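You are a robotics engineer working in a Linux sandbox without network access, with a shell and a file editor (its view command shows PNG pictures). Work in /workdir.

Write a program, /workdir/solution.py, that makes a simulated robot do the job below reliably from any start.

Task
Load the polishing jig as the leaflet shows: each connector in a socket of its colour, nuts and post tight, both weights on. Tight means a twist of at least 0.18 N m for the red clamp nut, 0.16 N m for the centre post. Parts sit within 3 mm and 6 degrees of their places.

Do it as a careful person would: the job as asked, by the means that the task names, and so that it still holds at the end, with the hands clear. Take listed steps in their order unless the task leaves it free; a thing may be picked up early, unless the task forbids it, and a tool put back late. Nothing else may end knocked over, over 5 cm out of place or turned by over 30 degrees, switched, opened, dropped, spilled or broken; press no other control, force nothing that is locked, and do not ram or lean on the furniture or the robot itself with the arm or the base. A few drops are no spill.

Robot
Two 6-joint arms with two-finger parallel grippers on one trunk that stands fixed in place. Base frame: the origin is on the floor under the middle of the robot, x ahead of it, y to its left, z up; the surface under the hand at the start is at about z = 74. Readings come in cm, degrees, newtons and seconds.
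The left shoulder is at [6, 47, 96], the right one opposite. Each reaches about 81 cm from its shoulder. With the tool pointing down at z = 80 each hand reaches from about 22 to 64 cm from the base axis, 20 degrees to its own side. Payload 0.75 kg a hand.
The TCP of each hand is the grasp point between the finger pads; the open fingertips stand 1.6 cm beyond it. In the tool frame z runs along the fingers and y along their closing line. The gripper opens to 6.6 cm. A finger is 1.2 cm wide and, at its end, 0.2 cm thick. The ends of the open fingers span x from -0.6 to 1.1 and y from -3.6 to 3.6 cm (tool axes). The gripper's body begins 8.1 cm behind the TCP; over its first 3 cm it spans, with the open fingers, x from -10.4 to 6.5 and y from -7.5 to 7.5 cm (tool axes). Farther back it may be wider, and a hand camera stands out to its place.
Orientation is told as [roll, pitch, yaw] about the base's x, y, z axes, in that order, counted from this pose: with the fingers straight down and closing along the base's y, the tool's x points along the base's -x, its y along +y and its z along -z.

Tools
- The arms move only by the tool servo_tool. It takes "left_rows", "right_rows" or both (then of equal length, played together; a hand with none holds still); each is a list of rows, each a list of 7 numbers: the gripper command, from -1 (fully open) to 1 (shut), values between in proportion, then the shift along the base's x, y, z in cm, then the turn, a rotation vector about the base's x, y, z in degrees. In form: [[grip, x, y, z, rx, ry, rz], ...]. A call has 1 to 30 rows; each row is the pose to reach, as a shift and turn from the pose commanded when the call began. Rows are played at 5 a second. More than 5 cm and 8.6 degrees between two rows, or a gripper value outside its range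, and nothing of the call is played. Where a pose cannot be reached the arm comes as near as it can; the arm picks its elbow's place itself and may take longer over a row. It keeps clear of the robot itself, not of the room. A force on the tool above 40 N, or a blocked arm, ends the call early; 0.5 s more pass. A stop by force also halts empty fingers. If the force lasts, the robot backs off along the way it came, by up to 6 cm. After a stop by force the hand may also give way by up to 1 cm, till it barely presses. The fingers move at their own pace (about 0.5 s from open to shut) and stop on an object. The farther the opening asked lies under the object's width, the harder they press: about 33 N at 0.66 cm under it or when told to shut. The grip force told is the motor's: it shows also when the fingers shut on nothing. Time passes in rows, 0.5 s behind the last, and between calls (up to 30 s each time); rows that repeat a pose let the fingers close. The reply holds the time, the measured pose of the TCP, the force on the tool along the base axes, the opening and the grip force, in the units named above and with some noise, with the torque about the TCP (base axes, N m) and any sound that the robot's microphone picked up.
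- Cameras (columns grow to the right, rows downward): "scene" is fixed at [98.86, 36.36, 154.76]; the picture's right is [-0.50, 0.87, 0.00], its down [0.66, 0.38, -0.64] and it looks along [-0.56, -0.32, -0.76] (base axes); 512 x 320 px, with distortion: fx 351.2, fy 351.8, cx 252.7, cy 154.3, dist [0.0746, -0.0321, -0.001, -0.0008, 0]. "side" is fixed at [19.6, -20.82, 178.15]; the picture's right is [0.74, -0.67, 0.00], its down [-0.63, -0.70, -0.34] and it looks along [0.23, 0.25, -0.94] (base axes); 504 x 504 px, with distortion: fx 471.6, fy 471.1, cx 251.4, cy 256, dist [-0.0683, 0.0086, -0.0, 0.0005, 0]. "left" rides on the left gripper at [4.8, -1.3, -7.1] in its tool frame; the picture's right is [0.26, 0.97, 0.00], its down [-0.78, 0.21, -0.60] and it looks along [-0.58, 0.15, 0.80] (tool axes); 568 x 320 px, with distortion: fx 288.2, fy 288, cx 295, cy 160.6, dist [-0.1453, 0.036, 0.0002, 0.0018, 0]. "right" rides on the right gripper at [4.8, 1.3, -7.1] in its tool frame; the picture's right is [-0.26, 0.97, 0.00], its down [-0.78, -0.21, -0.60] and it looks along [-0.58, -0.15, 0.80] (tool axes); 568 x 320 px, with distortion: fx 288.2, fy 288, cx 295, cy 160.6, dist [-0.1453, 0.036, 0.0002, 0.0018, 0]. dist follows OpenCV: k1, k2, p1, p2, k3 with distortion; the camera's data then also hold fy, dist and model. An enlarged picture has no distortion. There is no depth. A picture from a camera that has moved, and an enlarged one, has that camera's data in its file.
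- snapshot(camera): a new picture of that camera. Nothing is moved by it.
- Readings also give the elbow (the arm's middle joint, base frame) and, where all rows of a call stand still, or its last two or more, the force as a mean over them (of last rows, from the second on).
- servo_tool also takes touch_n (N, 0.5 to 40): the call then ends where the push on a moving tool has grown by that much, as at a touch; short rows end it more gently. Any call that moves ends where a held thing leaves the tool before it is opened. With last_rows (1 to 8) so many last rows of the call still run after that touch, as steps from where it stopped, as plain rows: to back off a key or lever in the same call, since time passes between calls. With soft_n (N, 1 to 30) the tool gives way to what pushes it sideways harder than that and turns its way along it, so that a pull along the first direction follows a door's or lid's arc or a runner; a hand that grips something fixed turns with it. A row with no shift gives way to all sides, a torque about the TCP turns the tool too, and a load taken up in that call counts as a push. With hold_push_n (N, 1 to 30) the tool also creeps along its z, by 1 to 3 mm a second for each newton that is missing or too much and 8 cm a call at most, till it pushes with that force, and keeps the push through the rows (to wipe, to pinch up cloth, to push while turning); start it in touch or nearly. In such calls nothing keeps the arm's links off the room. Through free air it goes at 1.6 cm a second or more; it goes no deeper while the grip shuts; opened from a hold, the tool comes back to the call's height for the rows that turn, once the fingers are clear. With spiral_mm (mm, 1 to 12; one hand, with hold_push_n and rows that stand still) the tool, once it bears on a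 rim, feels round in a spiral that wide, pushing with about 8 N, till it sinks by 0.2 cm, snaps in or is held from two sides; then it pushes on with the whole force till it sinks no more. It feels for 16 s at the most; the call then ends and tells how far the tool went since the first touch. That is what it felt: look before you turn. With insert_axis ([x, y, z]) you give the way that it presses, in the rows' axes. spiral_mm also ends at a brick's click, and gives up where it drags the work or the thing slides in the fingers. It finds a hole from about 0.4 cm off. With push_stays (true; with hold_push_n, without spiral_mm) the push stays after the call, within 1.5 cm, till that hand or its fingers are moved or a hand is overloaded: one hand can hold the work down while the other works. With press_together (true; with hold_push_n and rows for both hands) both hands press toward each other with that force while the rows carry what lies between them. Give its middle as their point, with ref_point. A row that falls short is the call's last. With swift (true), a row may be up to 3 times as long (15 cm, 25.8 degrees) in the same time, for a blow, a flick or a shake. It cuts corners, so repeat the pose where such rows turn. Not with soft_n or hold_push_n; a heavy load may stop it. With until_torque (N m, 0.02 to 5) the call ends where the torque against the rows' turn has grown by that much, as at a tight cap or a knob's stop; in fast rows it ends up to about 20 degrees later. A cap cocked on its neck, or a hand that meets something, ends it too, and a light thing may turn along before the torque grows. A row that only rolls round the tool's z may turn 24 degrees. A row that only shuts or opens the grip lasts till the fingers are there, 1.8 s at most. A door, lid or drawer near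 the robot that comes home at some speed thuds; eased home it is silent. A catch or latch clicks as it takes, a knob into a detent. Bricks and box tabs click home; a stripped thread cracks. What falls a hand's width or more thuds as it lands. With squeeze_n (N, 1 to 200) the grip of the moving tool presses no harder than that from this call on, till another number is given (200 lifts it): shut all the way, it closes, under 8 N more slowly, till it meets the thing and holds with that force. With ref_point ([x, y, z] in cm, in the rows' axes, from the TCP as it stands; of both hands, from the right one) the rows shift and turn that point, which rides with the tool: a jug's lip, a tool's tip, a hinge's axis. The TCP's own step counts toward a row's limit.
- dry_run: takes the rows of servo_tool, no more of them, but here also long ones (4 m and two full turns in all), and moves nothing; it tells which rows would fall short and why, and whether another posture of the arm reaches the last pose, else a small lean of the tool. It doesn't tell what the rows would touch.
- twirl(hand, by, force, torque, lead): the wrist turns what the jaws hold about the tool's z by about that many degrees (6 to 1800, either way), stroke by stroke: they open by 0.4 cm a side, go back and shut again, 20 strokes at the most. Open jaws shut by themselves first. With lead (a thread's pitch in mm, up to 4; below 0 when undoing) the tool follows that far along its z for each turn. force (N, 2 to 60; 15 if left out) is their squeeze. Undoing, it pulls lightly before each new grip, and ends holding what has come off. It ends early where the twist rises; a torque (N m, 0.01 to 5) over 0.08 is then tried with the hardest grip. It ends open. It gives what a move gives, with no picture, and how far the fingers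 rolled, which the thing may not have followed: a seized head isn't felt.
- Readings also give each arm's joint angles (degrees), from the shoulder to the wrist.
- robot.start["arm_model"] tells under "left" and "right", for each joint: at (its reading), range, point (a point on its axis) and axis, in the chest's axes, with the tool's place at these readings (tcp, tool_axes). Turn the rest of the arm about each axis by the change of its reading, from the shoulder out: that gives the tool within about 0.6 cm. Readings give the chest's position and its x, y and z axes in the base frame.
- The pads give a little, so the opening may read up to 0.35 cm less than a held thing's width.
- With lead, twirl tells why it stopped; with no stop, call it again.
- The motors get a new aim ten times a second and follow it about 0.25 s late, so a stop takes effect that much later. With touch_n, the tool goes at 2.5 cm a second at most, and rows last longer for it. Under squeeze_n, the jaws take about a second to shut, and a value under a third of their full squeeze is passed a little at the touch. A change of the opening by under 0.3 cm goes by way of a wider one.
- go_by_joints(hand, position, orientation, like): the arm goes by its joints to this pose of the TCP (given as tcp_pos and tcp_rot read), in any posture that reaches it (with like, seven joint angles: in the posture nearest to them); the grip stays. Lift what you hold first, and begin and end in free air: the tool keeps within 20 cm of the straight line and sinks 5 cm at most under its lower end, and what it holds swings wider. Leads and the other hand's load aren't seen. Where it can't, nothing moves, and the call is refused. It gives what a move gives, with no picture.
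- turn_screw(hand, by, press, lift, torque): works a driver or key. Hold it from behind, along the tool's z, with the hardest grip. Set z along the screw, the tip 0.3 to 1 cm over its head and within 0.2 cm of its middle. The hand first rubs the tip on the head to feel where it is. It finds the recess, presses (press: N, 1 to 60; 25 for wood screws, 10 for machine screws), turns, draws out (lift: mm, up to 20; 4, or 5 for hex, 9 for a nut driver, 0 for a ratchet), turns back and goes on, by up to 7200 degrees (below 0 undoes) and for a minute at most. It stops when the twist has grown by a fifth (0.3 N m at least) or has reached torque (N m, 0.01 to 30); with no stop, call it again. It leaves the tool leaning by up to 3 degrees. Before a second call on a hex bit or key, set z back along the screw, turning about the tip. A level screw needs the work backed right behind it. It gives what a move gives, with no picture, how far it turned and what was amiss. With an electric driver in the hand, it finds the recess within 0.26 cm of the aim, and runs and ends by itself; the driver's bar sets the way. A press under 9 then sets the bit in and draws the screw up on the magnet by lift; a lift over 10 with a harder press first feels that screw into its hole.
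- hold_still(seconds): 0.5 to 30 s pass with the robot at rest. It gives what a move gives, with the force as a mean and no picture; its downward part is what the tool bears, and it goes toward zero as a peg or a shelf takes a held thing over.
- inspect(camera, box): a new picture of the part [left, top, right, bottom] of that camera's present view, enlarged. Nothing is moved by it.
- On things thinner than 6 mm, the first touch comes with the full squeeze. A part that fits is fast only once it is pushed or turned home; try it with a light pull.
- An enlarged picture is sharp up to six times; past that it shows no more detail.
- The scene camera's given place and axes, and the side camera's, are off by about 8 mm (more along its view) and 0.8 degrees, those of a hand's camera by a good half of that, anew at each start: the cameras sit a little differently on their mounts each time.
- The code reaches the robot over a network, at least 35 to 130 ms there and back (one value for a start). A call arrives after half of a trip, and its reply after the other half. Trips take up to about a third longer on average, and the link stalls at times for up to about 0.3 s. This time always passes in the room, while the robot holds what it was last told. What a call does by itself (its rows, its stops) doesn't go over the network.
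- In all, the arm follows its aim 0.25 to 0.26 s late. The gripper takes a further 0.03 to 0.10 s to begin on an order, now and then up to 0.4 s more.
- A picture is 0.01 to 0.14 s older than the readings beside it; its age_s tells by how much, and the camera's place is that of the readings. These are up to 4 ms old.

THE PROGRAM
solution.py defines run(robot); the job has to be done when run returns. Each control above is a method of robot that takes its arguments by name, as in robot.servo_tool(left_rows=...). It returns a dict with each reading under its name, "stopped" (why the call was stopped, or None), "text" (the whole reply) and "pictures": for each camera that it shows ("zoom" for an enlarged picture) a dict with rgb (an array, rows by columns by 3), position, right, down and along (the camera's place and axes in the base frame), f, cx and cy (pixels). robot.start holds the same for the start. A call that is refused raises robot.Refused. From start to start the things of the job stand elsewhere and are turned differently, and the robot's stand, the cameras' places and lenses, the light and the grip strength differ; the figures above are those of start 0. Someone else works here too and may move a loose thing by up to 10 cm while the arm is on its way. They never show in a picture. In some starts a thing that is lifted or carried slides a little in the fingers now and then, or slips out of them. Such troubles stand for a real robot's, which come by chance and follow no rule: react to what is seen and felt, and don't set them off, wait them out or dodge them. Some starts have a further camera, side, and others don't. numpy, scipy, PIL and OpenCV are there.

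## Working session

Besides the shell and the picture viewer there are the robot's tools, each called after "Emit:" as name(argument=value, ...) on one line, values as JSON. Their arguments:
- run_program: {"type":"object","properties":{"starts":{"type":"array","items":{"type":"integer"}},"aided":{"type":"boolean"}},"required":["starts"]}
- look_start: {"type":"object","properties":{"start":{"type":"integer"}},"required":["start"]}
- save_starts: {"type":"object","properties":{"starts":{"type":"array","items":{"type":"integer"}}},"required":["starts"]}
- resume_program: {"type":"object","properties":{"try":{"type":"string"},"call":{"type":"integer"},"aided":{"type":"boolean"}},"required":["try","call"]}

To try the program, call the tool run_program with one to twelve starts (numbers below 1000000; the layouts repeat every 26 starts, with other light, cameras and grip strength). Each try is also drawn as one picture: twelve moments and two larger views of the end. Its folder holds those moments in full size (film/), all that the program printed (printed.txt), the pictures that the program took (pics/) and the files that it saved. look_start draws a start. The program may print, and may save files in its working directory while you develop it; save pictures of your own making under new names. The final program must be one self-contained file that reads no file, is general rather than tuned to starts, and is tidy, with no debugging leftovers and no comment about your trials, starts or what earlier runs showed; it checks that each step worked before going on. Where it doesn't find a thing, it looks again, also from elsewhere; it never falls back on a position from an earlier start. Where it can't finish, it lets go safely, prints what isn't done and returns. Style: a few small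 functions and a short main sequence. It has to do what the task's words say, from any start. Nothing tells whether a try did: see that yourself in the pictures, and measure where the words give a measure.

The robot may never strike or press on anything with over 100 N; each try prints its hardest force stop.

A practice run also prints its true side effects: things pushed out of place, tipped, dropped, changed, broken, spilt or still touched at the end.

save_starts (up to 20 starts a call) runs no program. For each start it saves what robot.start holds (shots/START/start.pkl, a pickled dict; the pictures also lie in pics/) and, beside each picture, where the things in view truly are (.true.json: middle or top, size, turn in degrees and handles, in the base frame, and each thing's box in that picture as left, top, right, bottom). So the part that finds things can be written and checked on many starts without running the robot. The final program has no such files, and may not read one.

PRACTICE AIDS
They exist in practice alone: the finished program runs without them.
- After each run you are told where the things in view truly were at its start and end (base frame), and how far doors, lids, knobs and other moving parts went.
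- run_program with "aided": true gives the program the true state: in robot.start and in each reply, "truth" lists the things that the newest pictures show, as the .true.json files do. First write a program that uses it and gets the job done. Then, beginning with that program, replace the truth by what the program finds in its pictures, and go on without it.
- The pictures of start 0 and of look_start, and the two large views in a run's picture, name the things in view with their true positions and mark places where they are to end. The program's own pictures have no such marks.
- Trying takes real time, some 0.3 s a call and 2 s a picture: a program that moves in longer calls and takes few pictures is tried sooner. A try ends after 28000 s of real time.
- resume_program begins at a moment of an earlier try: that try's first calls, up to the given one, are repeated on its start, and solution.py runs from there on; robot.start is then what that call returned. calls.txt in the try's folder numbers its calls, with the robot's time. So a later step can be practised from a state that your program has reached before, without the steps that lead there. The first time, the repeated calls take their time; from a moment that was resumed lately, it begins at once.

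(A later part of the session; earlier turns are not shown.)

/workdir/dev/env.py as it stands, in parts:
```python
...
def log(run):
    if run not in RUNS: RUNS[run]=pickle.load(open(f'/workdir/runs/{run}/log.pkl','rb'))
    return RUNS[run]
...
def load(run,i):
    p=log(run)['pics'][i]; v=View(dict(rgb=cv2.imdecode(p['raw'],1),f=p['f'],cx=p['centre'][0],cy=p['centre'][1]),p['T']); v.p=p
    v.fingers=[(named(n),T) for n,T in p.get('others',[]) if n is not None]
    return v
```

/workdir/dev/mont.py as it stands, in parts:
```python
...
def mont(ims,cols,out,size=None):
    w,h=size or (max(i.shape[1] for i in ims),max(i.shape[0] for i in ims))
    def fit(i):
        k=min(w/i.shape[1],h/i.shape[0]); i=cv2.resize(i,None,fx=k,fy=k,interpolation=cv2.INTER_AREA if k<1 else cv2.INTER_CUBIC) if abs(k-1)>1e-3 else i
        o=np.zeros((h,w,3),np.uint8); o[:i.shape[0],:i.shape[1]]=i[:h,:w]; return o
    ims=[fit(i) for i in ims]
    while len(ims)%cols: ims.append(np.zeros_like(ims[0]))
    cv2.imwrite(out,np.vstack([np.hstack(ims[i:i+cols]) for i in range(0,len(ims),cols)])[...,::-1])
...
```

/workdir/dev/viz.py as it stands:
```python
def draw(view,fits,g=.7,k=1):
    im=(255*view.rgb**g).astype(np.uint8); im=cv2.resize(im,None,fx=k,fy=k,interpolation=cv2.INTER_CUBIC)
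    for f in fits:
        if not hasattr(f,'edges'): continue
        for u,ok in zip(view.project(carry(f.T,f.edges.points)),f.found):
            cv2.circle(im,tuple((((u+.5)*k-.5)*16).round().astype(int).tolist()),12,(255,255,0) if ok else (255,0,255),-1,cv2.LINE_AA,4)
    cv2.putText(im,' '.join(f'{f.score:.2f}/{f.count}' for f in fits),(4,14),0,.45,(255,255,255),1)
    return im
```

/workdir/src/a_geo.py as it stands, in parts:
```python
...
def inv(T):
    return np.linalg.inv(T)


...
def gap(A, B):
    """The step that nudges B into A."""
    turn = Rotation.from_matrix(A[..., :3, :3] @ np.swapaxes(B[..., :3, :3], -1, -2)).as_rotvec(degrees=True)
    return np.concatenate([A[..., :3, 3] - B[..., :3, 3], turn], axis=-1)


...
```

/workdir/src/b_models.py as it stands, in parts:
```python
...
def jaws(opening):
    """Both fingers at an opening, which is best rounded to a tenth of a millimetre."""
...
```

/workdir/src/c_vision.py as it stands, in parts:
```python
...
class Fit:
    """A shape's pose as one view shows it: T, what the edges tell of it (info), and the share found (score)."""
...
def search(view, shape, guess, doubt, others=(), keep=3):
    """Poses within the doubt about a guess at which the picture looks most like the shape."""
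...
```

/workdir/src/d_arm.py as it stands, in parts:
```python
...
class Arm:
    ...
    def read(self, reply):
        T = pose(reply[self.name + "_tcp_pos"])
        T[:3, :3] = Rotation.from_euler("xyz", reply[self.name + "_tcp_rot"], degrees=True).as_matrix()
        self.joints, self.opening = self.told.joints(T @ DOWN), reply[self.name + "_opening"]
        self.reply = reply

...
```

```bash
cd /workdir && cat src/e_eye.py src/f_plan.py src/g_move.py
```

```text
# ---------------------------------------------------------------- looking

class Thing:
    """Something on the bench: its kind, its shape, and its pose as last seen."""

    def __init__(self, kind, shape, T):
        self.kind, self.shape, self.T = kind, shape, T


class Camera:
    """Takes enlarged pictures of whatever lies around given points."""

    def __init__(self, robot, name):
        self.robot, self.name = robot, name
        first = robot.start["pictures"][name]
        self.lens = np.array([[first["f"], 0, first["cx"]], [0, first.get("fy", first["f"]), first["cy"]], [0, 0, 1]])
        self.dist, self.size = np.array(first.get("dist", np.zeros(5)), float), np.array(first["rgb"].shape[1::-1])
        self.T = camera_pose(first)

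    def pixels(self, points, T):
        local = carry(inv(T), points)
        flat = np.clip(local[:, :2] / np.maximum(local[:, 2:], 0.5), -1.3, 1.3)
        return cv2.projectPoints(np.insert(flat, 2, 1, axis=1), np.zeros(3), np.zeros(3), self.lens, self.dist)[0][:, 0]

    def shows(self, points, T):
        """The share of the points that a picture from the camera pose T would hold."""
        pixels = self.pixels(points, T)
        return ((pixels > 8) & (pixels < self.size - 8)).all(axis=1).mean()

    def take(self, T, points=None, margin=0.0):
        """A picture of the points, with a margin in cm, or of everything."""
        low, high = np.zeros(2), self.size
        if points is not None:
            pixels = self.pixels(points, T)
            border = margin * self.lens[0, 0] / norm(points.mean(axis=0) - T[:3, 3])
            low = np.clip(pixels.min(axis=0) - border, 0, self.size - 40)
            high = np.clip(pixels.max(axis=0) + border, low + 40, self.size)
        return self.robot.inspect(camera=self.name, box=[int(n) for n in (*low, *high)])["pictures"]["zoom"]


class Hand(Arm):
    """An arm with its camera, which teaches it its own errors."""

    def __init__(self, robot, name):
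        super().__init__(robot, name)
        self.camera = Camera(robot, name)
        self.mount = self.told_mount = inv(self.tool) @ self.camera.T
        self.mounts, self.lessons = [self.told_mount], []
        self.doubt = spread(*Linkage.SIGMAS)
        self.held, self.hold = None, np.eye(4)

    def view(self, points=None, margin=0.0):
        """A new picture. The camera's given pose tells the joints of that moment."""
        picture = self.camera.take(self.tool @ self.mount, points, margin)
        self.camera.T = camera_pose(picture)
        self.mounts.append(inv(self.told.tool(self.joints)) @ self.camera.T)
        self.told_mount = nudge(self.told_mount, np.median(gap(np.array(self.mounts), self.told_mount), axis=0))
        self.joints = self.told.joints(self.camera.T @ inv(self.told_mount))
        return View(picture, self.tool @ self.mount)

    def own(self):
        """The fingers and their load, as bodies that may hide things."""
        load = [(self.held.shape, self.tool @ self.hold)] if self.held else []
        return [(jaws(round(self.opening, 2)), self.tool)] + load

    def find_mount(self):
        """Where the camera truly sits, from how it sees the open fingers."""
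        shape, tool = jaws(round(self.opening, 2)), self.tool
        view = self.view(carry(tool, shape.edges[:, :3]), 1.5)
        swing = lever(tool[:3, 3] - view.T[:3, 3])
        fit = find(view, shape, self.tool, swing @ spread(0.5, 0.5, 0.5, 0.5, 0.5, 0.5) @ swing.T)
        if fit.score > 0.8:
            self.mount = inv(fit.T) @ view.T
        return fit.score > 0.8

    def unsure(self, T):
        """The doubt that the linkage's errors leave about a thing that is seen at T."""
        moved = np.array([Linkage(self.side, self.true.errors + e).tool(self.joints) for e in 0.01 * np.eye(20)])
        slopes = lever(T[:3, 3] - self.tool[:3, 3]) @ gap(moved, self.tool).T / 0.01
        return slopes @ self.doubt @ slopes.T + spread(0.03, 0.03, 0.03, 0.1, 0.1, 0.1)

    def sight(self, thing, doubt, things):
        """Fit a thing, whose pose has that doubt, to a new picture."""
        view = self.view(carry(thing.T, thing.shape.edges[:, :3]), 0.5 + 2.5 * np.sqrt(doubt.diagonal()[:3].max()))
        others = [(other.shape, other.T) for other in things if other not in (thing, self.held)]
        return find(view, thing.shape, thing.T, doubt, self.own() + others)

    def study(self, jig, things):
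        """Look at the jig and refit the linkage to all such looks. Tells by how much this one surprised."""
        fit = self.sight(jig, self.unsure(jig.T), things)
        if fit.score < 0.65 or fit.count < 120:
            return np.inf
        trust = inv(fit.doubt + spread(0.02, 0.02, 0.02, 0.05, 0.05, 0.05))
        self.lessons.append((self.camera.T, inv(self.tool) @ fit.T, trust))
        cameras, seen, trust = map(np.array, zip(*self.lessons))
        joints, errors = self.told.joints(cameras @ inv(self.told_mount)), self.true.errors
        prior = inv(spread(*Linkage.SIGMAS))
        for turn in range(4):
            misses = np.array([gap(Linkage(self.side, errors + e).tool(joints) @ seen, jig.T)
                               for e in 0.01 * np.eye(21, 20)])
            slopes, miss = (misses[:20] - misses[20]) / 0.01, misses[20]
            weights = trust / (1 + (turn > 0) * np.einsum("ni,nij,nj->n", miss, trust, miss) / 25)[:, None, None]
            pull = np.einsum("kni,nij->knj", slopes, weights).reshape(20, -1)
            self.doubt = inv(pull @ slopes.reshape(20, -1).T + prior)
            errors = errors - self.doubt @ (pull @ miss.ravel() + prior @ errors)
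        self.true = Linkage(self.side, errors)
        return norm(gap(fit.T, jig.T)[:3])

    def feel(self):
        """Correct how the load sits in the fingers from a picture of it. Tells the fit."""
        part = self.held
        part.T = self.tool @ self.hold
        view = self.view(carry(part.T, part.shape.edges[:, :3]), 0.8)
        part.T = self.tool @ self.hold
        axes = lever(part.T[:3, 3] - carry(self.tool, TIP)) @ np.kron(np.eye(2), part.T[:3, :3])
        doubt = axes @ spread(0.03, 0.03, 0.08, 1.5, 1.5, 3) @ axes.T
        fit = Fit(view, part.shape, part.T, doubt, self.own()[:1])
        if fit.score < 0.75:
            wide = find(view, part.shape, part.T, 16 * doubt, self.own()[:1])
            fit = wide if wide.score > fit.score + 0.1 else fit
        if fit.score > 0.5:
            part.T, self.hold = fit.T, inv(self.tool) @ fit.T
        return fit


# ---------------------------------------------------------------- choosing grasps

AZIMUTHS, SLANTS = np.arange(0, 360, 15), np.arange(-180, 180, 5)
BACK = pose((0, 0, -7))
DETOUR = 5


class Grips:
    """The ways to hold a kind of part: from any azimuth about its axis, at any slant to it."""

    def __init__(self, height, depth, widths, alike, lying):
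        self.point, self.lying = UP * height, lying
        self.poses = spin(2, AZIMUTHS)[:, None] @ pose(self.point) @ spin(1, -SLANTS) @ DOWN @ pose((-TIP[0], 0, -depth))
        self.widths = np.resize(widths, len(AZIMUTHS)).astype(float)
        self.turns = np.arange(0, 360, alike)


GRIPS = {"bar": Grips(0.45, 1.2, [1.8, *[np.nan] * 5, 5.6, *[np.nan] * 5], 180, 90),
         "nut": Grips(2.55, 0.8, 2.56, 15, 75), "post": Grips(7.3, 0.8, 2.96, 15, 85),
         "weight": Grips(0.7, 0.9, 4.78, 15, 90), **{colour: Grips(3.3, 1.15, 0.53, 180, 90) for colour in PLASTIC}}


def gape(width):
    """The opening with which the fingers go round a part."""
    return round(min(width + 1.3, OPEN), 2)


def clearance(shape, poses, things):
    """How far a shape stays from the things at each of these poses."""
    least, skin, back = np.full(len(poses), 9.0), carry(poses, shape.skin), inv(poses)
    low, high = skin.min(axis=(0, 1)) - 2, skin.max(axis=(0, 1)) + 2
    for thing in things:
        points = carry(thing.T, thing.shape.skin)
        if (points.min(axis=0) < high).all() and (points.max(axis=0) > low).all():
            least = np.minimum(least, thing.shape.clearance(carry(inv(thing.T), skin)).min(axis=1))
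            points = points[((points > low) & (points < high)).all(axis=1)]
            least = np.minimum(least, shape.clearance(carry(back, points)).min(axis=1, initial=9))
    return least


def height_of(shape, poses):
    """How high a shape's lowest point lies above the table."""
    return (poses[..., 2, :3] @ shape.skin.T).min(axis=-1) + poses[..., 2, 3] - TABLE


def tools_for(part, T):
    """The tool's pose for every grasp on a part at T, with the fingertips kept off what it rests on."""
    tools = T @ GRIPS[part.kind].poses
    tips = carry(tools, TIP + [(-0.51, 0, 0), (0.51, 0, 0)])[..., 2].min(axis=-1) - TABLE
    tools[..., 2, 3] += np.clip(height_of(part.shape, T) + 0.17 - tips, 0, 0.9)
    return tools


def grasp_costs(hand, part, T, others):
    """How awkward each grasp on a part at T is for a hand: infinite where it cannot be done."""
    tools, widths = tools_for(part, T), GRIPS[part.kind].widths
    costs = np.full(tools.shape[:2], np.inf)
    for width in np.unique(widths[widths > 0]):
        able = (tools[..., 2, 2] < -0.2) & (np.abs(tools[..., 2, 1]) < 0.2) & (widths == width)[:, None]
        able[able] = hand.true.room(tools[able]) > 1
        if able.any():
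            some, fingers = tools[able], jaws(gape(width))
            room = np.min([hand.true.room(poses) for poses in (some, raised(some, 4), some @ BACK)], axis=0)
            palm = np.minimum(clearance(hand.palm, some, others), height_of(hand.palm, some))
            free = np.minimum(clearance(fingers, some, others), (palm - 0.4) / 3)
            cost = 3 * np.exp(-room / 7) + 5 * np.exp(-free / 0.17) + (1 + some[:, 2, 2]) * 3 + (width > 5)
            costs[able] = np.where((room > 0.5) & (free > 0.05) & (height_of(fingers, some) > 0.05), cost, np.inf)
    return costs + (np.abs(SLANTS - 50) > 45)


def placings(hands, part, T, others, turns):
    """The poses of a part at T, turned about its axis, with the costs [pose, hand, azimuth, slant] of holding it."""
    costs = np.array([grasp_costs(hand, part, T, others) for hand in hands], np.float32)
    return T @ spin(2, turns), np.array([np.roll(costs, -turn // 15, axis=1) for turn in turns])


def free_spots(others, count):
    """Roomy places on the table that both hands reach well."""
    spots = np.array(list(product(np.arange(28, 52, 1.5), np.arange(-30, 30, 1.5), [TABLE])))
    taken = cKDTree(np.concatenate([carry(thing.T, thing.shape.skin)[:, :2] for thing in others]))
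    room = np.minimum(taken.query(spots[:, :2])[0], 7)
    room[np.any([t.shape.clearance(carry(inv(t.T), spots + 0.3 * UP)) < 0 for t in others], axis=0)] = 0
    chosen = []
    for k in np.argsort(0.4 * np.abs(spots[:, 1]) + 0.6 * np.abs(spots[:, 0] - 35) - 2.5 * room):
        if room[k] > 3 and len(chosen) < count and all(norm(spots[k] - other) > 7 for other in chosen):
            chosen.append(spots[k])
    return chosen


def resting(part, spot, heading, tilt):
    """The pose of a part that touches the table at that tilt, with its grip over the spot."""
    T = pose(spot) @ spin(2, heading) @ spin(1, tilt) @ pose(-GRIPS[part.kind].point)
    return raised(T, -height_of(part.shape, T))


def stopovers(hands, part, others):
    """Poses in which to set a part down on the table, the costs of doing so, and those of taking it up again."""
    lying, tilt = GRIPS[part.kind].lying, tilt_of(part.T)
    ways = [(spot, 0, 0, 0) for spot in free_spots(others, 5)]
    if tilt > 45 and part.kind not in ("bar", "weight"):
        ways += [(spot, heading, lying + 28 * (tilt > 120), lying)
                 for spot, *_ in ways[:3] for heading in range(0, 360, 30)]
    found = []
    for spot, heading, let_go, rest in ways:
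        poses, put = placings(hands, part, resting(part, spot, heading, let_go), others, AZIMUTHS)
        take = put if rest == let_go else placings(hands, part, resting(part, spot, heading, rest), others, AZIMUTHS)[1]
        found.append((poses, put, take))
    return [np.concatenate(column) for column in zip(*found)]


def plan(hands, part, seat, others):
    """The next leg of a part's way to its seat: hand, azimuth and slant of the grasp, and where the leg ends."""
    picks = placings(hands, part, part.T, others, np.zeros(1, int))[1][0]
    ends, costs = placings(hands, part, seat, others, GRIPS[part.kind].turns)
    if (picks + costs).min() > DETOUR + 2:
        poses, put, take = stopovers(hands, part, others)
        direct, ends = costs, np.r_[ends, poses]
        for _ in range(3):
            onward = (take + costs.min(axis=0)).min(axis=(1, 2, 3), keepdims=True)
            costs = np.r_[direct, put + onward + DETOUR]
    total = picks + costs
    if not np.isfinite(total.min()):
        raise Trouble("no way to reach it")
    end, hand, azimuth, slant = np.unravel_index(total.argmin(), total.shape)
    return hands[hand], (azimuth, slant), ends[end]


# ---------------------------------------------------------------- moving

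FINE = np.array([0.05, 0.05, 0.15, 1.2, 1.2, 1.5])
ROUTES = sorted(product((0, 2, 4, 7, 10, 14, 19), (0, 12, 25, 40)), key=lambda route: route[0] + 0.3 * route[1])


def eased(count):
    s = np.linspace(0, 1, count + 1)[1:]
    return s * s * (3 - 2 * s)


def ramp(start, end, pace):
    return start + np.outer(eased(int(np.abs(end - start).max() / pace) + 2), end - start)


def leeway(hand, joints, things):
    """How far the hand and its load stay from everything along a path of joint angles."""
    tools = hand.true.tool(joints)
    bodies = [(jaws(round(hand.opening, 1)), tools, 0), (hand.palm, tools, 0.5)]
    if hand.held:
        bodies.append((hand.held.shape, tools @ hand.hold, 0))
    others = [thing for thing in things if thing is not hand.held]
    return min(np.minimum(clearance(shape, poses, others), height_of(shape, poses)).min() - more
               for shape, poses, more in bodies)


def travel(hand, goal, things):
    """Go through free air to a tool pose, lifted and drawn in as far as the things on the way ask."""
    start, end, found = hand.joints, hand.true.joints(goal), []
    need = min(1.5, leeway(hand, np.array([start, end]), things) + 0.5)
    for lift, draw in ROUTES:
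        up, back = np.array([0, -lift, 0, 0, 0, 0]), np.array([0, -0.6, 1, 0, 0, 0]) * draw
        stops = [start, start + up, start + up + back, end + up + back, end + up, end]
        legs = [ramp(a, b, 4) for a, b in zip(stops, stops[1:]) if np.abs(b - a).max() > 0]
        found.append((leeway(hand, np.concatenate(legs[1:-1] if lift else legs), things), legs))
        if found[-1][0] >= need:
            break
    free, legs = max(found, key=lambda route: route[0])
    if free < 0:
        raise Trouble("the way is blocked")
    if hand.follow(np.concatenate(legs)):
        raise Trouble("the arm was stopped")


def glide(hand, goal, pace=1.0):
    """Go straight to a tool pose, so many cm a row."""
    start = hand.tool
    step = gap(goal, start)
    path = np.array([nudge(start, s * step) for s in eased(int(max(norm(step[:3]) / pace, norm(step[3:]) / 4)) + 2)])
    if hand.follow(hand.true.joints(path)):
        raise Trouble("the arm was stopped")


def settle(hand, goal, point, slack=FINE):
    """Trim till a point that rides with the tool is where the goal puts it."""
    for _ in range(6):
        if norm(gap(hand.tool @ point, goal @ point) / slack) < 1.6:
            break
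        hand.trim(goal, point, slack)


def set_jaws(hand, opening, **options):
    hand.grip = float(np.clip(1 - 2 * opening / OPEN, -1, 1))
    hand.play([hand.aim] * 2, **options)
```

```bash
cd /workdir && cat dev/hook.py dev/x1.py dev/e9.py dev/e11.py
```

```text
import pickle,time,os
np.set_printoptions(precision=2, suppress=True, linewidth=200)
LOG=[];PICS=[]
class Spy:
    def __init__(s,r): s.r=r; s.start=r.start; s.Refused=r.Refused; s.n=0
    def __getattr__(s,k):
        f=getattr(s.r,k)
        def g(**kw):
            o=f(**kw); s.n+=1
            LOG.append(dict(call=k,kw=kw,o={a:b for a,b in o.items() if a!='pictures'}))
            return o
        return g
def dump(**kw): pickle.dump(dict(log=LOG,pics=PICS,**kw),open('log.pkl','wb'))
def note(view,shape,guess,doubt,others,f,t=None):
    im=(255*view.rgb**.8).astype(np.uint8)
    if hasattr(f,'edges'):
        for u,ok in zip(view.project(carry(f.T,f.edges.points)),f.found):
            cv2.circle(im,tuple((u*16).round().astype(int).tolist()),10,(255,255,0) if ok else (255,0,255),-1,cv2.LINE_AA,4)
    cv2.putText(im,f'{len(PICS)} c{len(LOG)} {f.score:.2f}/{f.count}',(4,14),0,.5,(255,255,255),1)
    PICS.append(dict(jpg=cv2.imencode('.jpg',im)[1],raw=cv2.imencode('.png',(view.rgb*255).round().astype(np.uint8))[1],T=view.T,f=view.f,centre=view.centre,guess=guess,doubt=doubt,shape=name_of(shape),others=[(name_of(s),T) for s,T in others],fit=f.T,score=f.score,count=f.count,log=len(LOG)))
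    print(f'    #{len(PICS)-1} c{len(LOG)} {name_of(shape)} {f.score:.2f}/{f.count}',gap(f.T,guess))
_find=find; DEPTH=[0]
def find(view,shape,guess,doubt,others=()):
    DEPTH[0]+=1; f=_find(view,shape,guess,doubt,others); DEPTH[0]-=1
    if not DEPTH[0]: note(view,shape,guess,doubt,others,f)
    return f
_init=Fit.__init__
def _fit(s,view,shape,guess,doubt,others=(),*a,**k):
    _init(s,view,shape,guess,doubt,others,*a,**k)
    if not DEPTH[0]: note(view,shape,guess,doubt,others,s)
Fit.__init__=_fit
def snap(view):
    im=(255*view.rgb**.8).astype(np.uint8); cv2.putText(im,f'{len(PICS)} c{len(LOG)}',(4,14),0,.5,(255,255,255),1)
    PICS.append(dict(jpg=cv2.imencode('.jpg',im)[1],log=len(LOG)))

def name_of(shape):
    for k,v in {**SHAPES,**{n:v for n,v in globals().items() if isinstance(v,Shape)}}.items():
        if v is shape: return k
    return round(2*np.abs(shape.skin[np.abs(shape.skin[:,2]-TIP[2])<.02,1]).min(),2) if (np.abs(shape.skin[:,2]-TIP[2])<.02).any() else None
REC=[]; START={}
KIND={'clamp bar':'bar','red clamp nut':'nut','centre post':'post','ring weight':'weight','blue stub connector':'blue','teal stub connector':'teal','beige stub connector':'beige'}
def run(robot):
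    try: run1(Spy(robot))
    finally: dump(rec=REC)
def heading(a,P): return np.degrees(np.arctan2(P[1]+47*a.side,P[0]-6))
def lookpose(a,P,hd,th,far):
    T=spin(2,hd)@spin(1,-th)@DOWN; C=T@a.mount; T[:3,3]=P-C[:3,2]*far-C[:3,3]; return T
def park(a,things): travel(a,pose((36,-44*a.side,100))@DOWN,things)
def calibrate(a,jig,things):
    print('mount',a.find_mount(),a.mount[:3,3])
    P=jig.T[:3,3]; h0=heading(a,P)
    for dh,th,far,roll in ((0,0,24,0),(-40,15,24,0),(-35,10,18,0),(0,10,18,-30),(0,10,18,30),(35,10,18,0),(40,15,24,0),(0,20,20,0)):
        T=lookpose(a,P,h0+dh,th,far)@spin(2,roll)
        T=raised(T,max(0,84.5-T[2,3]))
        while a.true.room(T)<1: T=pose(-unit(np.r_[P[:2]-[6,-47*a.side],0]))@T
        while leeway(a,a.true.joints(T[None]),things)<2: T=raised(T,1)
        travel(a,T,things); a.study(jig,things)
    park(a,things)
def outside(robot,cam,P,half):
    c=Camera(type('R',(),dict(start=START or robot.start)),cam); c.robot=robot; r=c.take(c.T,np.array([P],float),half); snap(View(r))
def from_truth(robot,jx,jy):
    jig=Thing('jig',JIG,pose((jx,jy,PLATE_TOP)))
    th=[jig,Thing('leaflet',LEAFLET,pose((67,0,TABLE))),Thing('stand',STAND,pose((0,0,TABLE))),Thing('board',NUT_BOARD,pose((jx-6.5,jy-23.5,TABLE))@spin(2,90)),Thing('board',POST_BOARD,pose((jx+2.5,jy-18,TABLE)))]
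    for t in robot.start['truth']:
        k=KIND.get(t['name']) or {'connector rack':'rack'}.get(t['name'])
        if k:
            sh=SHAPES.get(k,RACK); th.append(Thing(k,sh,pose(t['centre'])@spin(2,t['yaw'])@spin(1,t['tilt'])@pose(-(sh.low+sh.high)/2)))
    return th
def save(name,hands,things):
    pickle.dump(dict(n=len(LOG),hands=[{k:v for k,v in h.__dict__.items() if k in('aim','joints','opening','grip','heading','lags','doubt','mount','told_mount','hold','mounts','lessons')}|dict(errors=h.true.errors,held=things.index(h.held) if h.held else None,camera={k:v for k,v in h.camera.__dict__.items() if k!='robot'}) for h in hands],things=[({k:v for k,v in t.__dict__.items() if k not in('shape','riders')},name_of(t.shape)) for t in things]),open(f'state_{name}.pkl','wb')); print('CHECKPOINT',name,len(LOG))
def restore(robot,path):
    START.update(pickle.load(open('/workdir/shots/%d/start.pkl'%(int(path.split('start')[1].split('/')[0])%26),'rb')))
    d=pickle.load(open(path,'rb')); things=[]; hands=[]
    for v,n in d['things']:
        t=Thing(v['kind'],SHAPES.get(n) or globals()[n],v['T']); t.__dict__.update(v); things.append(t)
    for name,v in zip(('left','right'),d['hands']):
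        h=Hand.__new__(Hand); h.robot,h.name,h.side=robot,name,1 if name=='right' else -1
        h.told,h.true,h.palm=Linkage(h.side),Linkage(h.side,v.pop('errors')),palm_shape(h.side)
        h.camera=Camera.__new__(Camera); h.camera.__dict__.update(v.pop('camera')); h.camera.robot=robot
        h.__dict__.update(v); h.held=None if h.held is None else things[h.held]; hands.append(h)
    return hands,things
def begin(robot,jx,jy):
    hands=[Hand(robot,h) for h in ('left','right')]; things=from_truth(robot,jx,jy)
    for a in hands: a.swing(a.told.joints(pose((36,-44*a.side,100))@DOWN))
    for a in hands: calibrate(a,things[0],things)
    return hands,things
def spot(a,t,doubt,things):
    f=a.sight(t,doubt,things)
    if f.score>.5: t.T=f.T
    return f
def pick(a,t,g,things,rack=None):
    w=GRIPS[t.kind].widths[g[0]]; G=lambda: tools_for(t,t.T)[g]
    travel(a,G()@BACK,things); set_jaws(a,gape(w))
    if rack:
        T0=rack.T; spot(a,rack,spread(.5,.5,.05,.2,.2,3)+a.unsure(rack.T),things)
        for k in things:
            if k.kind in PLASTIC and RACK.clearance(carry(inv(T0),k.T[None,:3,3]))[0]<.1: k.T=rack.T@inv(T0)@k.T
        spot(a,t,spread(.08,.08,.02,.5,.5,2),things)
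    else: spot(a,t,spread(.3,.3,.03,.3,.3,3)+a.unsure(t.T),things)
    glide(a,G()@pose((0,0,-2.5))); spot(a,t,spread(.05,.05,.02,.3,.3,1),things)
    glide(a,G(),.6); settle(a,G(),pose(TIP)); T0=a.tool
    set_jaws(a,0); print('  gripped',a.opening,w,gap(a.tool,T0),gap(T0,G()))
    hold=inv(a.tool)@t.T; hold[1,3]-=carry(hold,GRIPS[t.kind].point)[1]; a.held,a.hold=t,hold
    glide(a,raised(a.tool,3),.6); a.feel()
PECKS=[(0,0,0)]*2+[carry(spin(2,137.5*k),(.05*np.sqrt(k),0,0)) for k in range(1,11)]
def sink(a,goal,S):
    stalls=0; h=gap(a.tool@a.hold,goal@a.hold)[2]
    while stalls<2:
        a.trim(raised(goal,max(h-.35-.25*stalls,-.3-.2*stalls)),a.hold,FINE,pressing=True)
        e=gap(a.tool@a.hold,S); print('      ',e,a.aim-a.joints,a.reply[a.name+'_ft_force'])
        stalls=stalls+1 if h-e[2]<.1 else 0; h=e[2]
    return h
def lower(a,S,entry,things,ok=.3):
    goal=lambda h,o=(0,0,0): raised(pose(o)@S@inv(a.hold),h)
    travel(a,goal(entry+2)@pose((0,0,-4)),things); a.study(things[0],things); glide(a,goal(entry+1)); a.feel()
    for k,o in enumerate(PECKS):
        glide(a,goal(entry+.3,o),.6); settle(a,goal(entry+.2,o),a.hold); print('    peck',k,gap(a.tool@a.hold,S))
        if sink(a,goal(0,o),S)<ok: return True
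        if k%3==0: outside(a.robot,'scene',S[:3,3]+UP*1,4)
        glide(a,goal(entry+.7,o),.6)
        if k%3==1: a.feel()
def release(a,w,things):
    t=a.held; t.T=a.tool@a.hold; set_jaws(a,gape(w)); a.held=None; glide(a,a.tool@BACK)
    spot(a,t,spread(.15,.15,.3,2,2,2),things)
def run1(robot):
    hands,things=begin(robot,51,2); jig=things[0]; save('cal',hands,things)
    L,R=hands; rack=next(t for t in things if t.kind=='rack'); cons=[t for t in things if t.kind in PLASTIC]
    done=[]
    for c,st in STATIONS.items():
        for so in SOCKETS:
            p=next(t for t in cons if t.kind==c and t not in done); S=jig.T@st@so
            a,g,E=plan(hands,p,S,[t for t in things if t is not p]); print(c,a.name,AZIMUTHS[g[0]],SLANTS[g[1]],E[:3,3])
            pick(a,p,g,things,rack); lower(a,E,1.1,things); release(a,.53,things); done.append(p); print('  end',gap(p.T,E))
    save('cons',hands,things)
    for st in STATIONS.values():
        S=raised(jig.T@st,2.46); p=next(t for t in things if t.kind=='bar' and t not in done)
        a,g,E=plan(hands,p,S,[t for t in things if t is not p]); print('bar',a.name,AZIMUTHS[g[0]],SLANTS[g[1]],E[:3,3])
        pick(a,p,g,things); lower(a,E,2.14,things); release(a,GRIPS['bar'].widths[g[0]],things); done.append(p); print('  end',gap(p.T,E))
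    park(a,things); save('bars',hands,things)
def tq(a): return np.array(a.reply[a.name+'_torque'])
def run1(robot):
    hands,things=restore(robot,'/workdir/runs/019_start0/state_bars.pkl'); jig=things[0]
    p=next(t for t in things if t.kind=='nut' and abs(t.T[0,3]-43)<2); S=raised(jig.T@STATIONS['teal'],3.26)
    a,g,E=plan(hands,p,S,[t for t in things if t is not p]); print('nut',a.name,AZIMUTHS[g[0]],SLANTS[g[1]],E[:3,3])
    pick(a,p,g,things)
    c=grasp_costs(a,p,S,[t for t in things if t is not p])[:,g[1]]; print(c)
    lower(a,E,.64,things,ok=.7); outside(robot,'scene',S[:3,3]+UP*1.5,3); a.feel()
    save('nut',hands,things)
```

```bash
cd /workdir && cat dev/env.py dev/lay.py dev/show.py ranges.py tmp/a.py; ls runs runs/020_start0 runs/020_start0/pics | head -80; cat runs/020_start0/printed.txt | tail -50; tail -5 runs/020_start0/calls.txt
```

```text
import sys,pickle,time,glob,os; sys.path.insert(0,'/workdir/dev'); sys.path.insert(0,'/workdir'); from mont import mont
if os.path.exists("/workdir/tmp/m.png"): os.remove("/workdir/tmp/m.png")
for f in sorted(glob.glob('/workdir/src/*.py'))+['/workdir/dev/viz.py']: exec(compile(open(f).read(),f,'exec'))
np.set_printoptions(precision=2, suppress=True, linewidth=200)
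RUNS={}
def log(run):
    if run not in RUNS: RUNS[run]=pickle.load(open(f'/workdir/runs/{run}/log.pkl','rb'))
    return RUNS[run]
def named(n): return jaws(float(n)) if not isinstance(n,str) else SHAPES.get(n) or globals()[n]
def load(run,i):
    p=log(run)['pics'][i]; v=View(dict(rgb=cv2.imdecode(p['raw'],1),f=p['f'],cx=p['centre'][0],cy=p['centre'][1]),p['T']); v.p=p
    v.fingers=[(named(n),T) for n,T in p.get('others',[]) if n is not None]
    return v
from ranges import truth as _truth
JIGS=[(51,2),(51,2),(51,7),(56,2),(51,-8),(51,2),(51,-3),(51,-8),(51,2),(51,-8),(51,2),(51,-8),(56,7),(56,-3),(51,2),(56,-8),(51,-8),(56,-3),(51,-3),(51,2),(51,2),(51,-8),(51,-3),(56,2),(56,-3),(51,2)]
KIND={'clamp bar':'bar','red clamp nut':'nut','centre post':'post','ring weight':'weight','blue stub connector':'blue','teal stub connector':'teal','beige stub connector':'beige'}
class Fake:
    def __init__(s,side): s.side=side; s.true=Linkage(side); s.palm=palm_shape(side)
def layout(s):
    jx,jy=JIGS[s]; jig=Thing('jig',JIG,pose((jx,jy,PLATE_TOP)))
    th=[jig,Thing('l',LEAFLET,pose((jx+17,0,TABLE))),Thing('s',STAND,pose((0,0,TABLE)))]; seen=[]
    for t in _truth(s):
        if t['name'] in KIND and all(norm(np.array(t['centre'])-c)>.5 for c in seen):
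            seen.append(np.array(t['centre'])); k=KIND[t['name']]; sh=SHAPES[k]
            th.append(Thing(k,sh,pose(t['centre'])@spin(2,t['yaw'])@spin(1,t['tilt'])@pose(-(sh.low+sh.high)/2)))
    return th
import sys,pickle,cv2,numpy as np; sys.path.insert(0,'/workdir/dev'); from mont import mont
d=pickle.load(open(f'/workdir/runs/{sys.argv[1]}/log.pkl','rb')); P=d['pics']; idx=eval(sys.argv[2]) if len(sys.argv)>2 else range(len(P))
cols=int(sys.argv[3]) if len(sys.argv)>3 else 4; w=min(568,1500//cols)
mont([cv2.imdecode(P[i]['jpg'],1) for i in idx if i<len(P)],cols,'/workdir/tmp/m.png',(w,int(w*.7)))
import json,glob,numpy as np
def truth(s):
    T={}
    for f in glob.glob(f'shots/{s}/pics/*.true.json'):
        for t in json.load(open(f))['things']:
            T[(t['name'],tuple(t['centre']))]=t
    return list(T.values())
if __name__=='__main__':
  for s in range(26):
    T=truth(s)
    o=f'{s:2d} n={len(T)} '
    for n,k in [('connector rack','rack'),('clamp bar','bar'),('red clamp nut','nut'),('centre post','post'),('ring weight','w')]:
        o+=k+' '+' '.join(f"({t['centre'][0]:.0f},{t['centre'][1]:.0f}"+(f",{t['yaw']:.0f}" if k in('rack',) else '')+(f" z{t['foot_top_z'][0]}" if k=='post' else '')+")" for t in T if t['name']==n)+' '
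    print(o, set(t['name'] for t in T)-{'connector rack','clamp bar','red clamp nut','centre post','ring weight','blue stub connector','teal stub connector','beige stub connector'}, set(t['tilt'] for t in T))
  print(set((t['name'],tuple(t['size']),tuple(t['foot_top_z'])) for s in range(26) for t in truth(s)))
exec(open('/workdir/dev/env.py').read()); exec(open('/workdir/dev/lay.py').read())
H=[Fake(-1),Fake(1)]
for s in eval(sys.argv[1]):
    th=layout(s); jig=th[0]; t0=time.process_time(); o=f'{s} {JIGS[s]}: '
    seats=[(c,jig.T@st@so) for c,st in STATIONS.items() for so in SOCKETS]+[('bar',raised(jig.T@st,2.96)) for st in STATIONS.values()]+[('nut',raised(jig.T@st,3.26)) for st in STATIONS.values()]+[('post',jig.T),('weight',raised(jig.T,7.68)),('weight',raised(jig.T,9.08))]
    done=[]
    for k,S in seats:
        p=next(t for t in th if t.kind==k and t not in done); done.append(p); o+=f' {k}'
        for leg in range(5):
            oth=[t for t in th if t is not p]
            try: h,g,E=plan(H,p,S,oth)
            except Trouble: o+=' FAIL'; p.T=S; break
            c=grasp_costs(h,p,p.T,oth)[g]+grasp_costs(h,p,E,oth)[g]
            o+=f" {'LR'[h.side>0]}{SLANTS[g[1]]}:{c:.1f}"; p.T=E
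            if norm(E[:3,3]-S[:3,3])<.1: break
            if tilt_of(E)>95: p.T=resting(p,carry(E,GRIPS[k].point),np.degrees(np.arctan2(E[1,2],E[0,2])),GRIPS[k].lying)
    print(o,f'cpu {time.process_time()-t0:.0f}',flush=True)
runs:
002_start1
004_start0
005_start0
006_start0
007_start0
008_start0
009_start0
010_start0
011_start0
011_start4
012_start0
012_start4
013_start0
013_start4
014_start0
015_start0
016_start0
017_start0
018_start0
018_start10
018_start20
018_start25
019_start0
020_start0

runs/020_start0:
calls.txt
film
film.png
log.pkl
pics
printed.txt
solution.py

runs/020_start0/pics:
373_zoom.json
373_zoom.png
375_zoom.json
375_zoom.png
380_zoom.json
380_zoom.png
384_zoom.json
384_zoom.png
386_zoom.json
386_zoom.png
nut right 180 25 [49.1  -1.29 79.46]
    #0 c4 nut 0.92/283 [ 0.02  0.01  0.08 -0.03 -0.21  0.03]
    #1 c6 nut 0.88/278 [-0.    0.02  0.02 -0.06  0.05 -0.  ]
  gripped 2.43 2.56 [ 0.03  0.    0.03 -0.09  0.07 -0.26] [ 0.04 -0.    0.03  0.08 -0.16  0.22]
    #2 c11 nut 0.21/259 [ 0.15  0.08  0.03  1.91 -1.42  5.18]
    #3 c11 nut 0.90/246 [ 0.35  0.1   0.05  0.01 -1.56 12.85]
[ inf 2.92 0.96 0.71 0.81 2.35  inf 2.03 1.65  inf  inf  inf  inf  inf  inf  inf  inf  inf  inf  inf  inf  inf  inf  inf]
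    #4 c14 JIG 0.95/307 [ 0.08 -0.08  0.03 -0.06 -0.09 -0.16]
    #5 c16 nut 0.81/246 [-0.01  0.01  0.    0.19 -0.08 -0.32]
    peck 0 [-0.    0.    0.75  0.15  0.38 -0.22]
       [ 0.01 -0.03  0.49 -0.12  0.37 -0.14] [-0.02 -0.3  -0.24  0.01 -0.61 -0.25] [-10.3, -12.4, 3.8]
       [ 0.01 -0.04  0.48 -0.12  0.47 -0.14] [ 0.04  0.05 -0.42 -0.11 -0.64  0.39] [-7.7, -9.7, 6.1]
       [ 0.01 -0.03  0.48 -0.12  0.47 -0.14] [ 0.    0.3  -0.45 -0.   -0.79  0.27] [-7.8, -9.6, 9.5]
Traceback (most recent call last):
  File "solution.py", line 976, in run
    try: run1(Spy(robot))
         ~~~~^^^^^^^^^^^^
  File "solution.py", line 1064, in run1
    lower(a,E,.64,things,ok=.7); outside(robot,'scene',S[:3,3]+UP*1.5,3); a.feel()
                                 ~~~~~~~^^^^^^^^^^^^^^^^^^^^^^^^^^^^^^^^
  File "solution.py", line 993, in outside
    c=Camera(robot,cam); r=c.take(c.T,np.array([P],float),half); snap(View(r))
  File "solution.py", line 631, in __init__
    first = robot.start["pictures"][name]
            ~~~~~~~~~~~~~~~~~~~~~~~^^^^^^
KeyError: 'scene'
344 506.7 s inspect
345 507.8 s servo_tool
346 508.6 s servo_tool
347 509.4 s servo_tool
348 510.3 s servo_tool
```

View /workdir/start0/pics/000_scene.png

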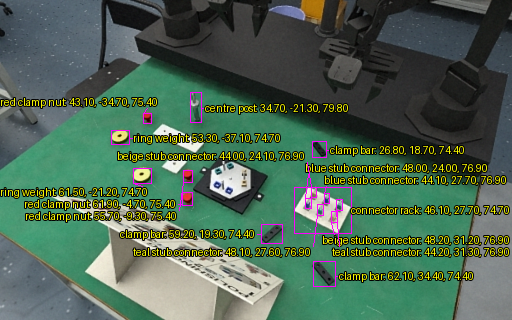

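View /workdir/start0/pics/000_side.png

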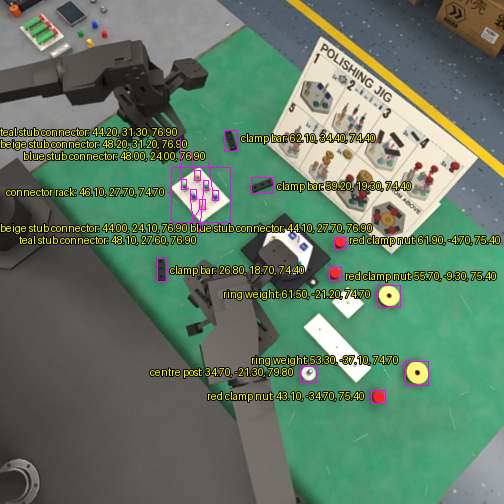

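```bash
cd /workdir && grep -n -i "mount\| 6\.[0-9]* 0\.[0-9]*/" runs/019_start0/printed.txt | head; head -24 runs/019_start0/printed.txt; cat > tmp/b.py <<'E'
exec(open('/workdir/dev/env.py').read())
a=log('019_start0')['pics']; b=log('020_start0')['pics']
ims=[cv2.imdecode(p['jpg'],1) for p in (a[0],a[9],b[2],b[3])]
mont(ims,2,'/workdir/tmp/m.png',(750,520))
E
python3 tmp/b.py
```

```text
1:    #0 c3 6.6 0.99/226 [ 0.16 -0.28 -0.14 -0.34  0.9  -0.35]
2:mount True [ 5.02 -1.08 -7.19]
11:    #9 c21 6.6 0.90/226 [ 0.16 -0.3  -0.28 -0.81  0.52 -1.15]
12:mount True [ 5.03  1.34 -7.33]
    #0 c3 6.6 0.99/226 [ 0.16 -0.28 -0.14 -0.34  0.9  -0.35]
mount True [ 5.02 -1.08 -7.19]
    #1 c5 JIG 0.89/1096 [ 0.4  -1.02  0.85 -1.67 -2.76  0.39]
    #2 c7 JIG 0.95/1049 [-0.03  0.08 -0.17  0.18  0.11 -0.04]
    #3 c9 JIG 0.97/1029 [ 0.01 -0.01 -0.04  0.02  0.03 -0.01]
    #4 c11 JIG 0.95/1015 [ 0.03  0.02  0.   -0.03  0.05 -0.01]
    #5 c13 JIG 0.93/908 [-0.01  0.    0.01 -0.02 -0.02  0.01]
    #6 c15 JIG 0.94/1008 [-0.02 -0.   -0.   -0.01  0.02  0.01]
    #7 c17 JIG 0.90/1020 [-0.02  0.02  0.02 -0.04  0.02 -0.01]
    #8 c19 JIG 0.94/1044 [-0.01  0.03  0.03  0.01 -0.02 -0.01]
    #9 c21 6.6 0.90/226 [ 0.16 -0.3  -0.28 -0.81  0.52 -1.15]
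mount True [ 5.03  1.34 -7.33]
    #10 c23 JIG 0.87/1094 [ 0.48 -1.56 -0.83 -3.07  1.03 -1.14]
    #11 c25 JIG 0.91/1035 [ 0.15 -0.23  0.2   0.06 -0.64 -0.11]
    #12 c27 JIG 0.33/1045 [-0.32 -0.38 -0.09  0.03  0.01  0.11]
    #13 c29 JIG 0.92/953 [ 0.12  0.16 -0.11 -0.31  0.33  0.08]
    #14 c31 JIG 0.88/896 [-0.   -0.05 -0.01  0.08 -0.06  0.01]
    #15 c33 JIG 0.94/1051 [ 0.11  0.19  0.03 -0.05 -0.02  0.04]
    #16 c35 JIG 0.93/1041 [ 0.06  0.08  0.05  0.01 -0.09  0.05]
    #17 c37 JIG 0.89/1041 [ 0.09  0.09  0.06 -0.04 -0.01 -0.04]
CHECKPOINT cal 38
blue left 195 30 [54.8  0.1 76.2]
    #18 c42 RACK 0.96/386 [ 0.02 -0.09  0.01 -0.23 -0.05  0.24]
    #19 c43 blue 0.96/164 [-0.02  0.11  0.    0.59  0.26  0.12]
```

View /workdir/tmp/m.png

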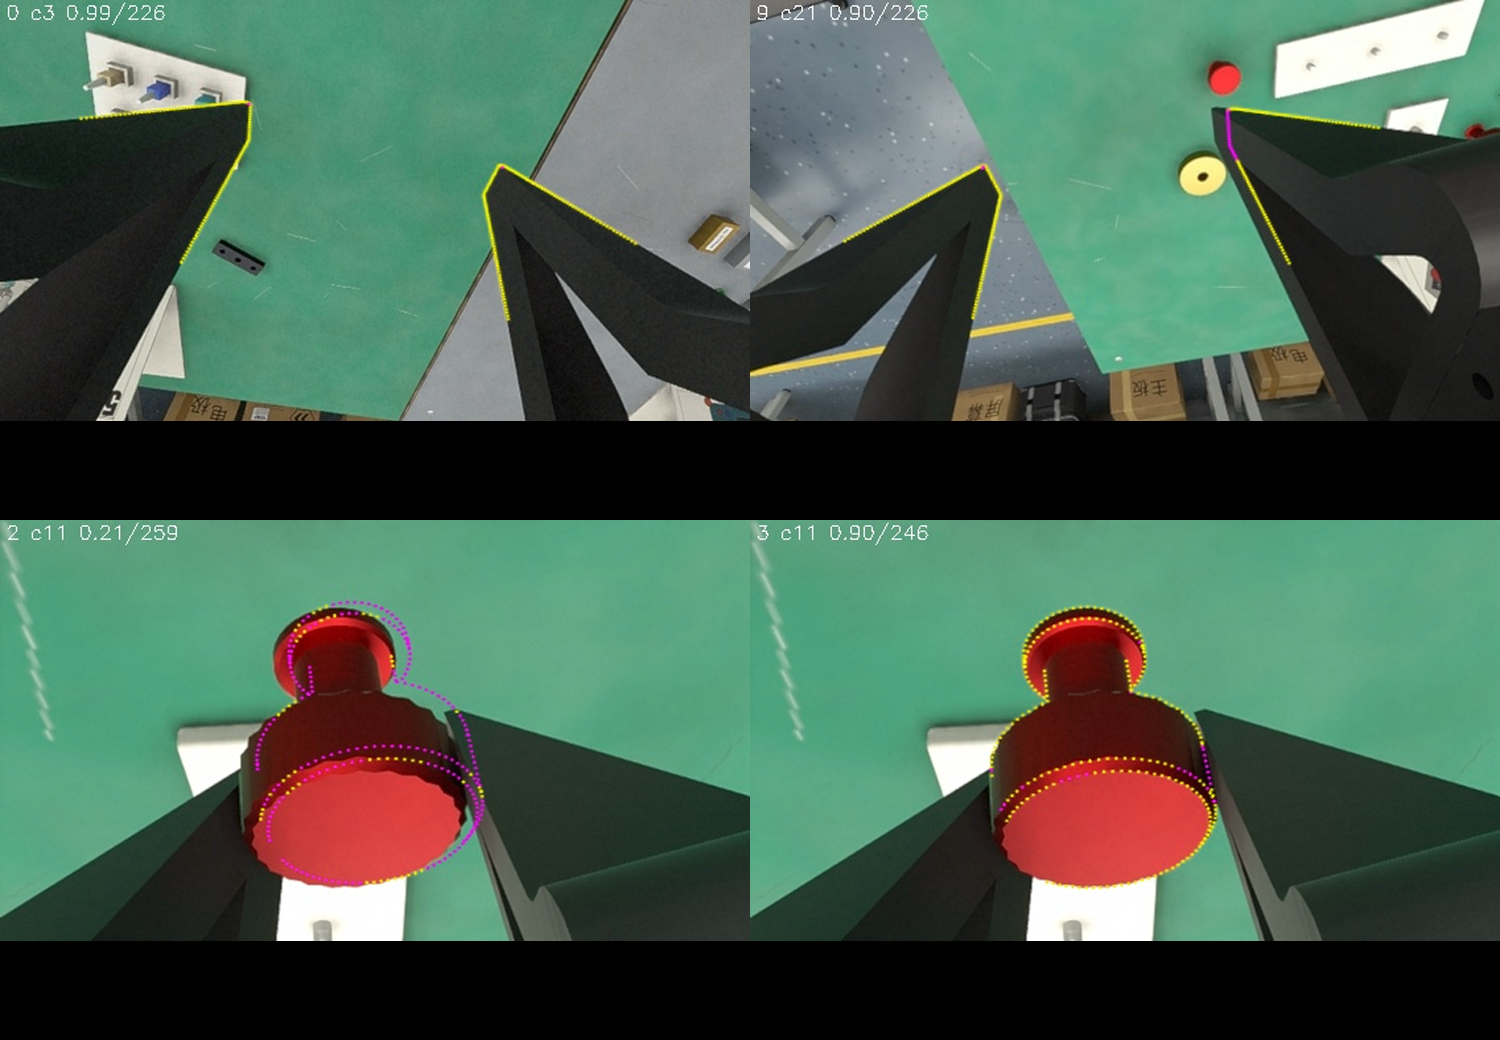

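```bash
cd /workdir && cat > tmp/b.py <<'E'
exec(open('/workdir/dev/env.py').read())
for run in ['019_start0','018_start0','018_start10','018_start20','018_start25','013_start4','012_start4']:
  try: P=log(run)['pics']
  except Exception as e: print(run,e); continue
  for i,p in enumerate(P):
    if p.get('shape')==6.6:
        v=load(run,i); sh=jaws(6.6); o=f"{run} {i} {p['score']:.2f} "
        for st in [None]+search(v,sh,p['guess'],p['doubt'],keep=5):
            f=Fit(v,sh,p['guess'],p['doubt'],(),st,(12,8,5,3,2) if st is None else (8,5,3,2)); o+=f"\n    {f.score:.2f} {gap(inv(p['guess'])@f.T,np.eye(4))}"
        f=Fit(v,sh,p['guess'],p['doubt'],(),None,(30,20,12,8,5,3,2)); o+=f"\n  w {f.score:.2f} {gap(inv(p['guess'])@f.T,np.eye(4))}"
        print(o)
E
python3 tmp/b.py
```

```text
019_start0 0 0.99 
    0.99 [-0.16 -0.28  0.14  0.32  0.9   0.36]
    0.99 [-0.16 -0.28  0.14  0.32  0.9   0.36]
  w 0.99 [-0.16 -0.28  0.14  0.32  0.9   0.36]
019_start0 9 0.90 
    0.90 [-0.16 -0.3   0.27  0.78  0.52  1.16]
    0.97 [-0.34 -0.6   0.86  0.51  0.45 -0.12]
  w 0.97 [-0.34 -0.6   0.86  0.51  0.45 -0.12]
018_start0 0 0.99 
    0.99 [-0.16 -0.28  0.14  0.33  0.91  0.37]
    0.99 [-0.16 -0.28  0.14  0.33  0.91  0.37]
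  w 0.99 [-0.16 -0.28  0.14  0.33  0.91  0.37]
018_start0 27 0.90 
    0.90 [-0.16 -0.3   0.27  0.78  0.52  1.16]
    0.99 [-0.34 -0.6   0.86  0.51  0.45 -0.12]
  w 0.99 [-0.34 -0.6   0.86  0.51  0.45 -0.12]
018_start10 0 0.98 
    0.98 [-0.29 -0.16  0.39 -0.05  0.15  0.46]
    0.98 [-0.29 -0.16  0.39 -0.05  0.15  0.46]
  w 0.98 [-0.29 -0.16  0.39 -0.05  0.15  0.46]
018_start10 27 0.97 
    0.96 [ 0.36  0.48 -0.49 -0.28  0.07 -0.31]
    0.96 [ 0.36  0.48 -0.49 -0.28  0.07 -0.31]
  w 0.96 [ 0.36  0.48 -0.49 -0.28  0.07 -0.31]
018_start20 0 0.99 
    0.99 [-0.21  0.06  0.31  0.17  0.25  0.22]
    0.99 [-0.21  0.06  0.31  0.17  0.25  0.23]
  w 0.99 [-0.21  0.06  0.31  0.17  0.25  0.22]
018_start20 27 0.96 
    0.97 [ 0.22  0.09  0.02  0.08  0.54 -0.02]
    0.97 [ 0.22  0.09  0.02  0.08  0.54 -0.02]
  w 0.97 [ 0.22  0.09  0.02  0.08  0.54 -0.02]
018_start25 0 0.97 
    0.69 [ 0.42 -0.44 -0.87 -0.38  0.09  0.05]
    0.97 [ 0.44 -0.44 -0.94  0.41  0.1   0.35]
  w 0.97 [ 0.44 -0.44 -0.94  0.41  0.1   0.35]
018_start25 27 0.99 
    0.29 [-0.2   0.09  1.44  0.42  0.4  -0.09]
    0.99 [-0.7  -0.11  0.56  0.44  0.04 -0.  ]
  w 0.99 [-0.7  -0.11  0.56  0.44  0.04 -0.  ]
```

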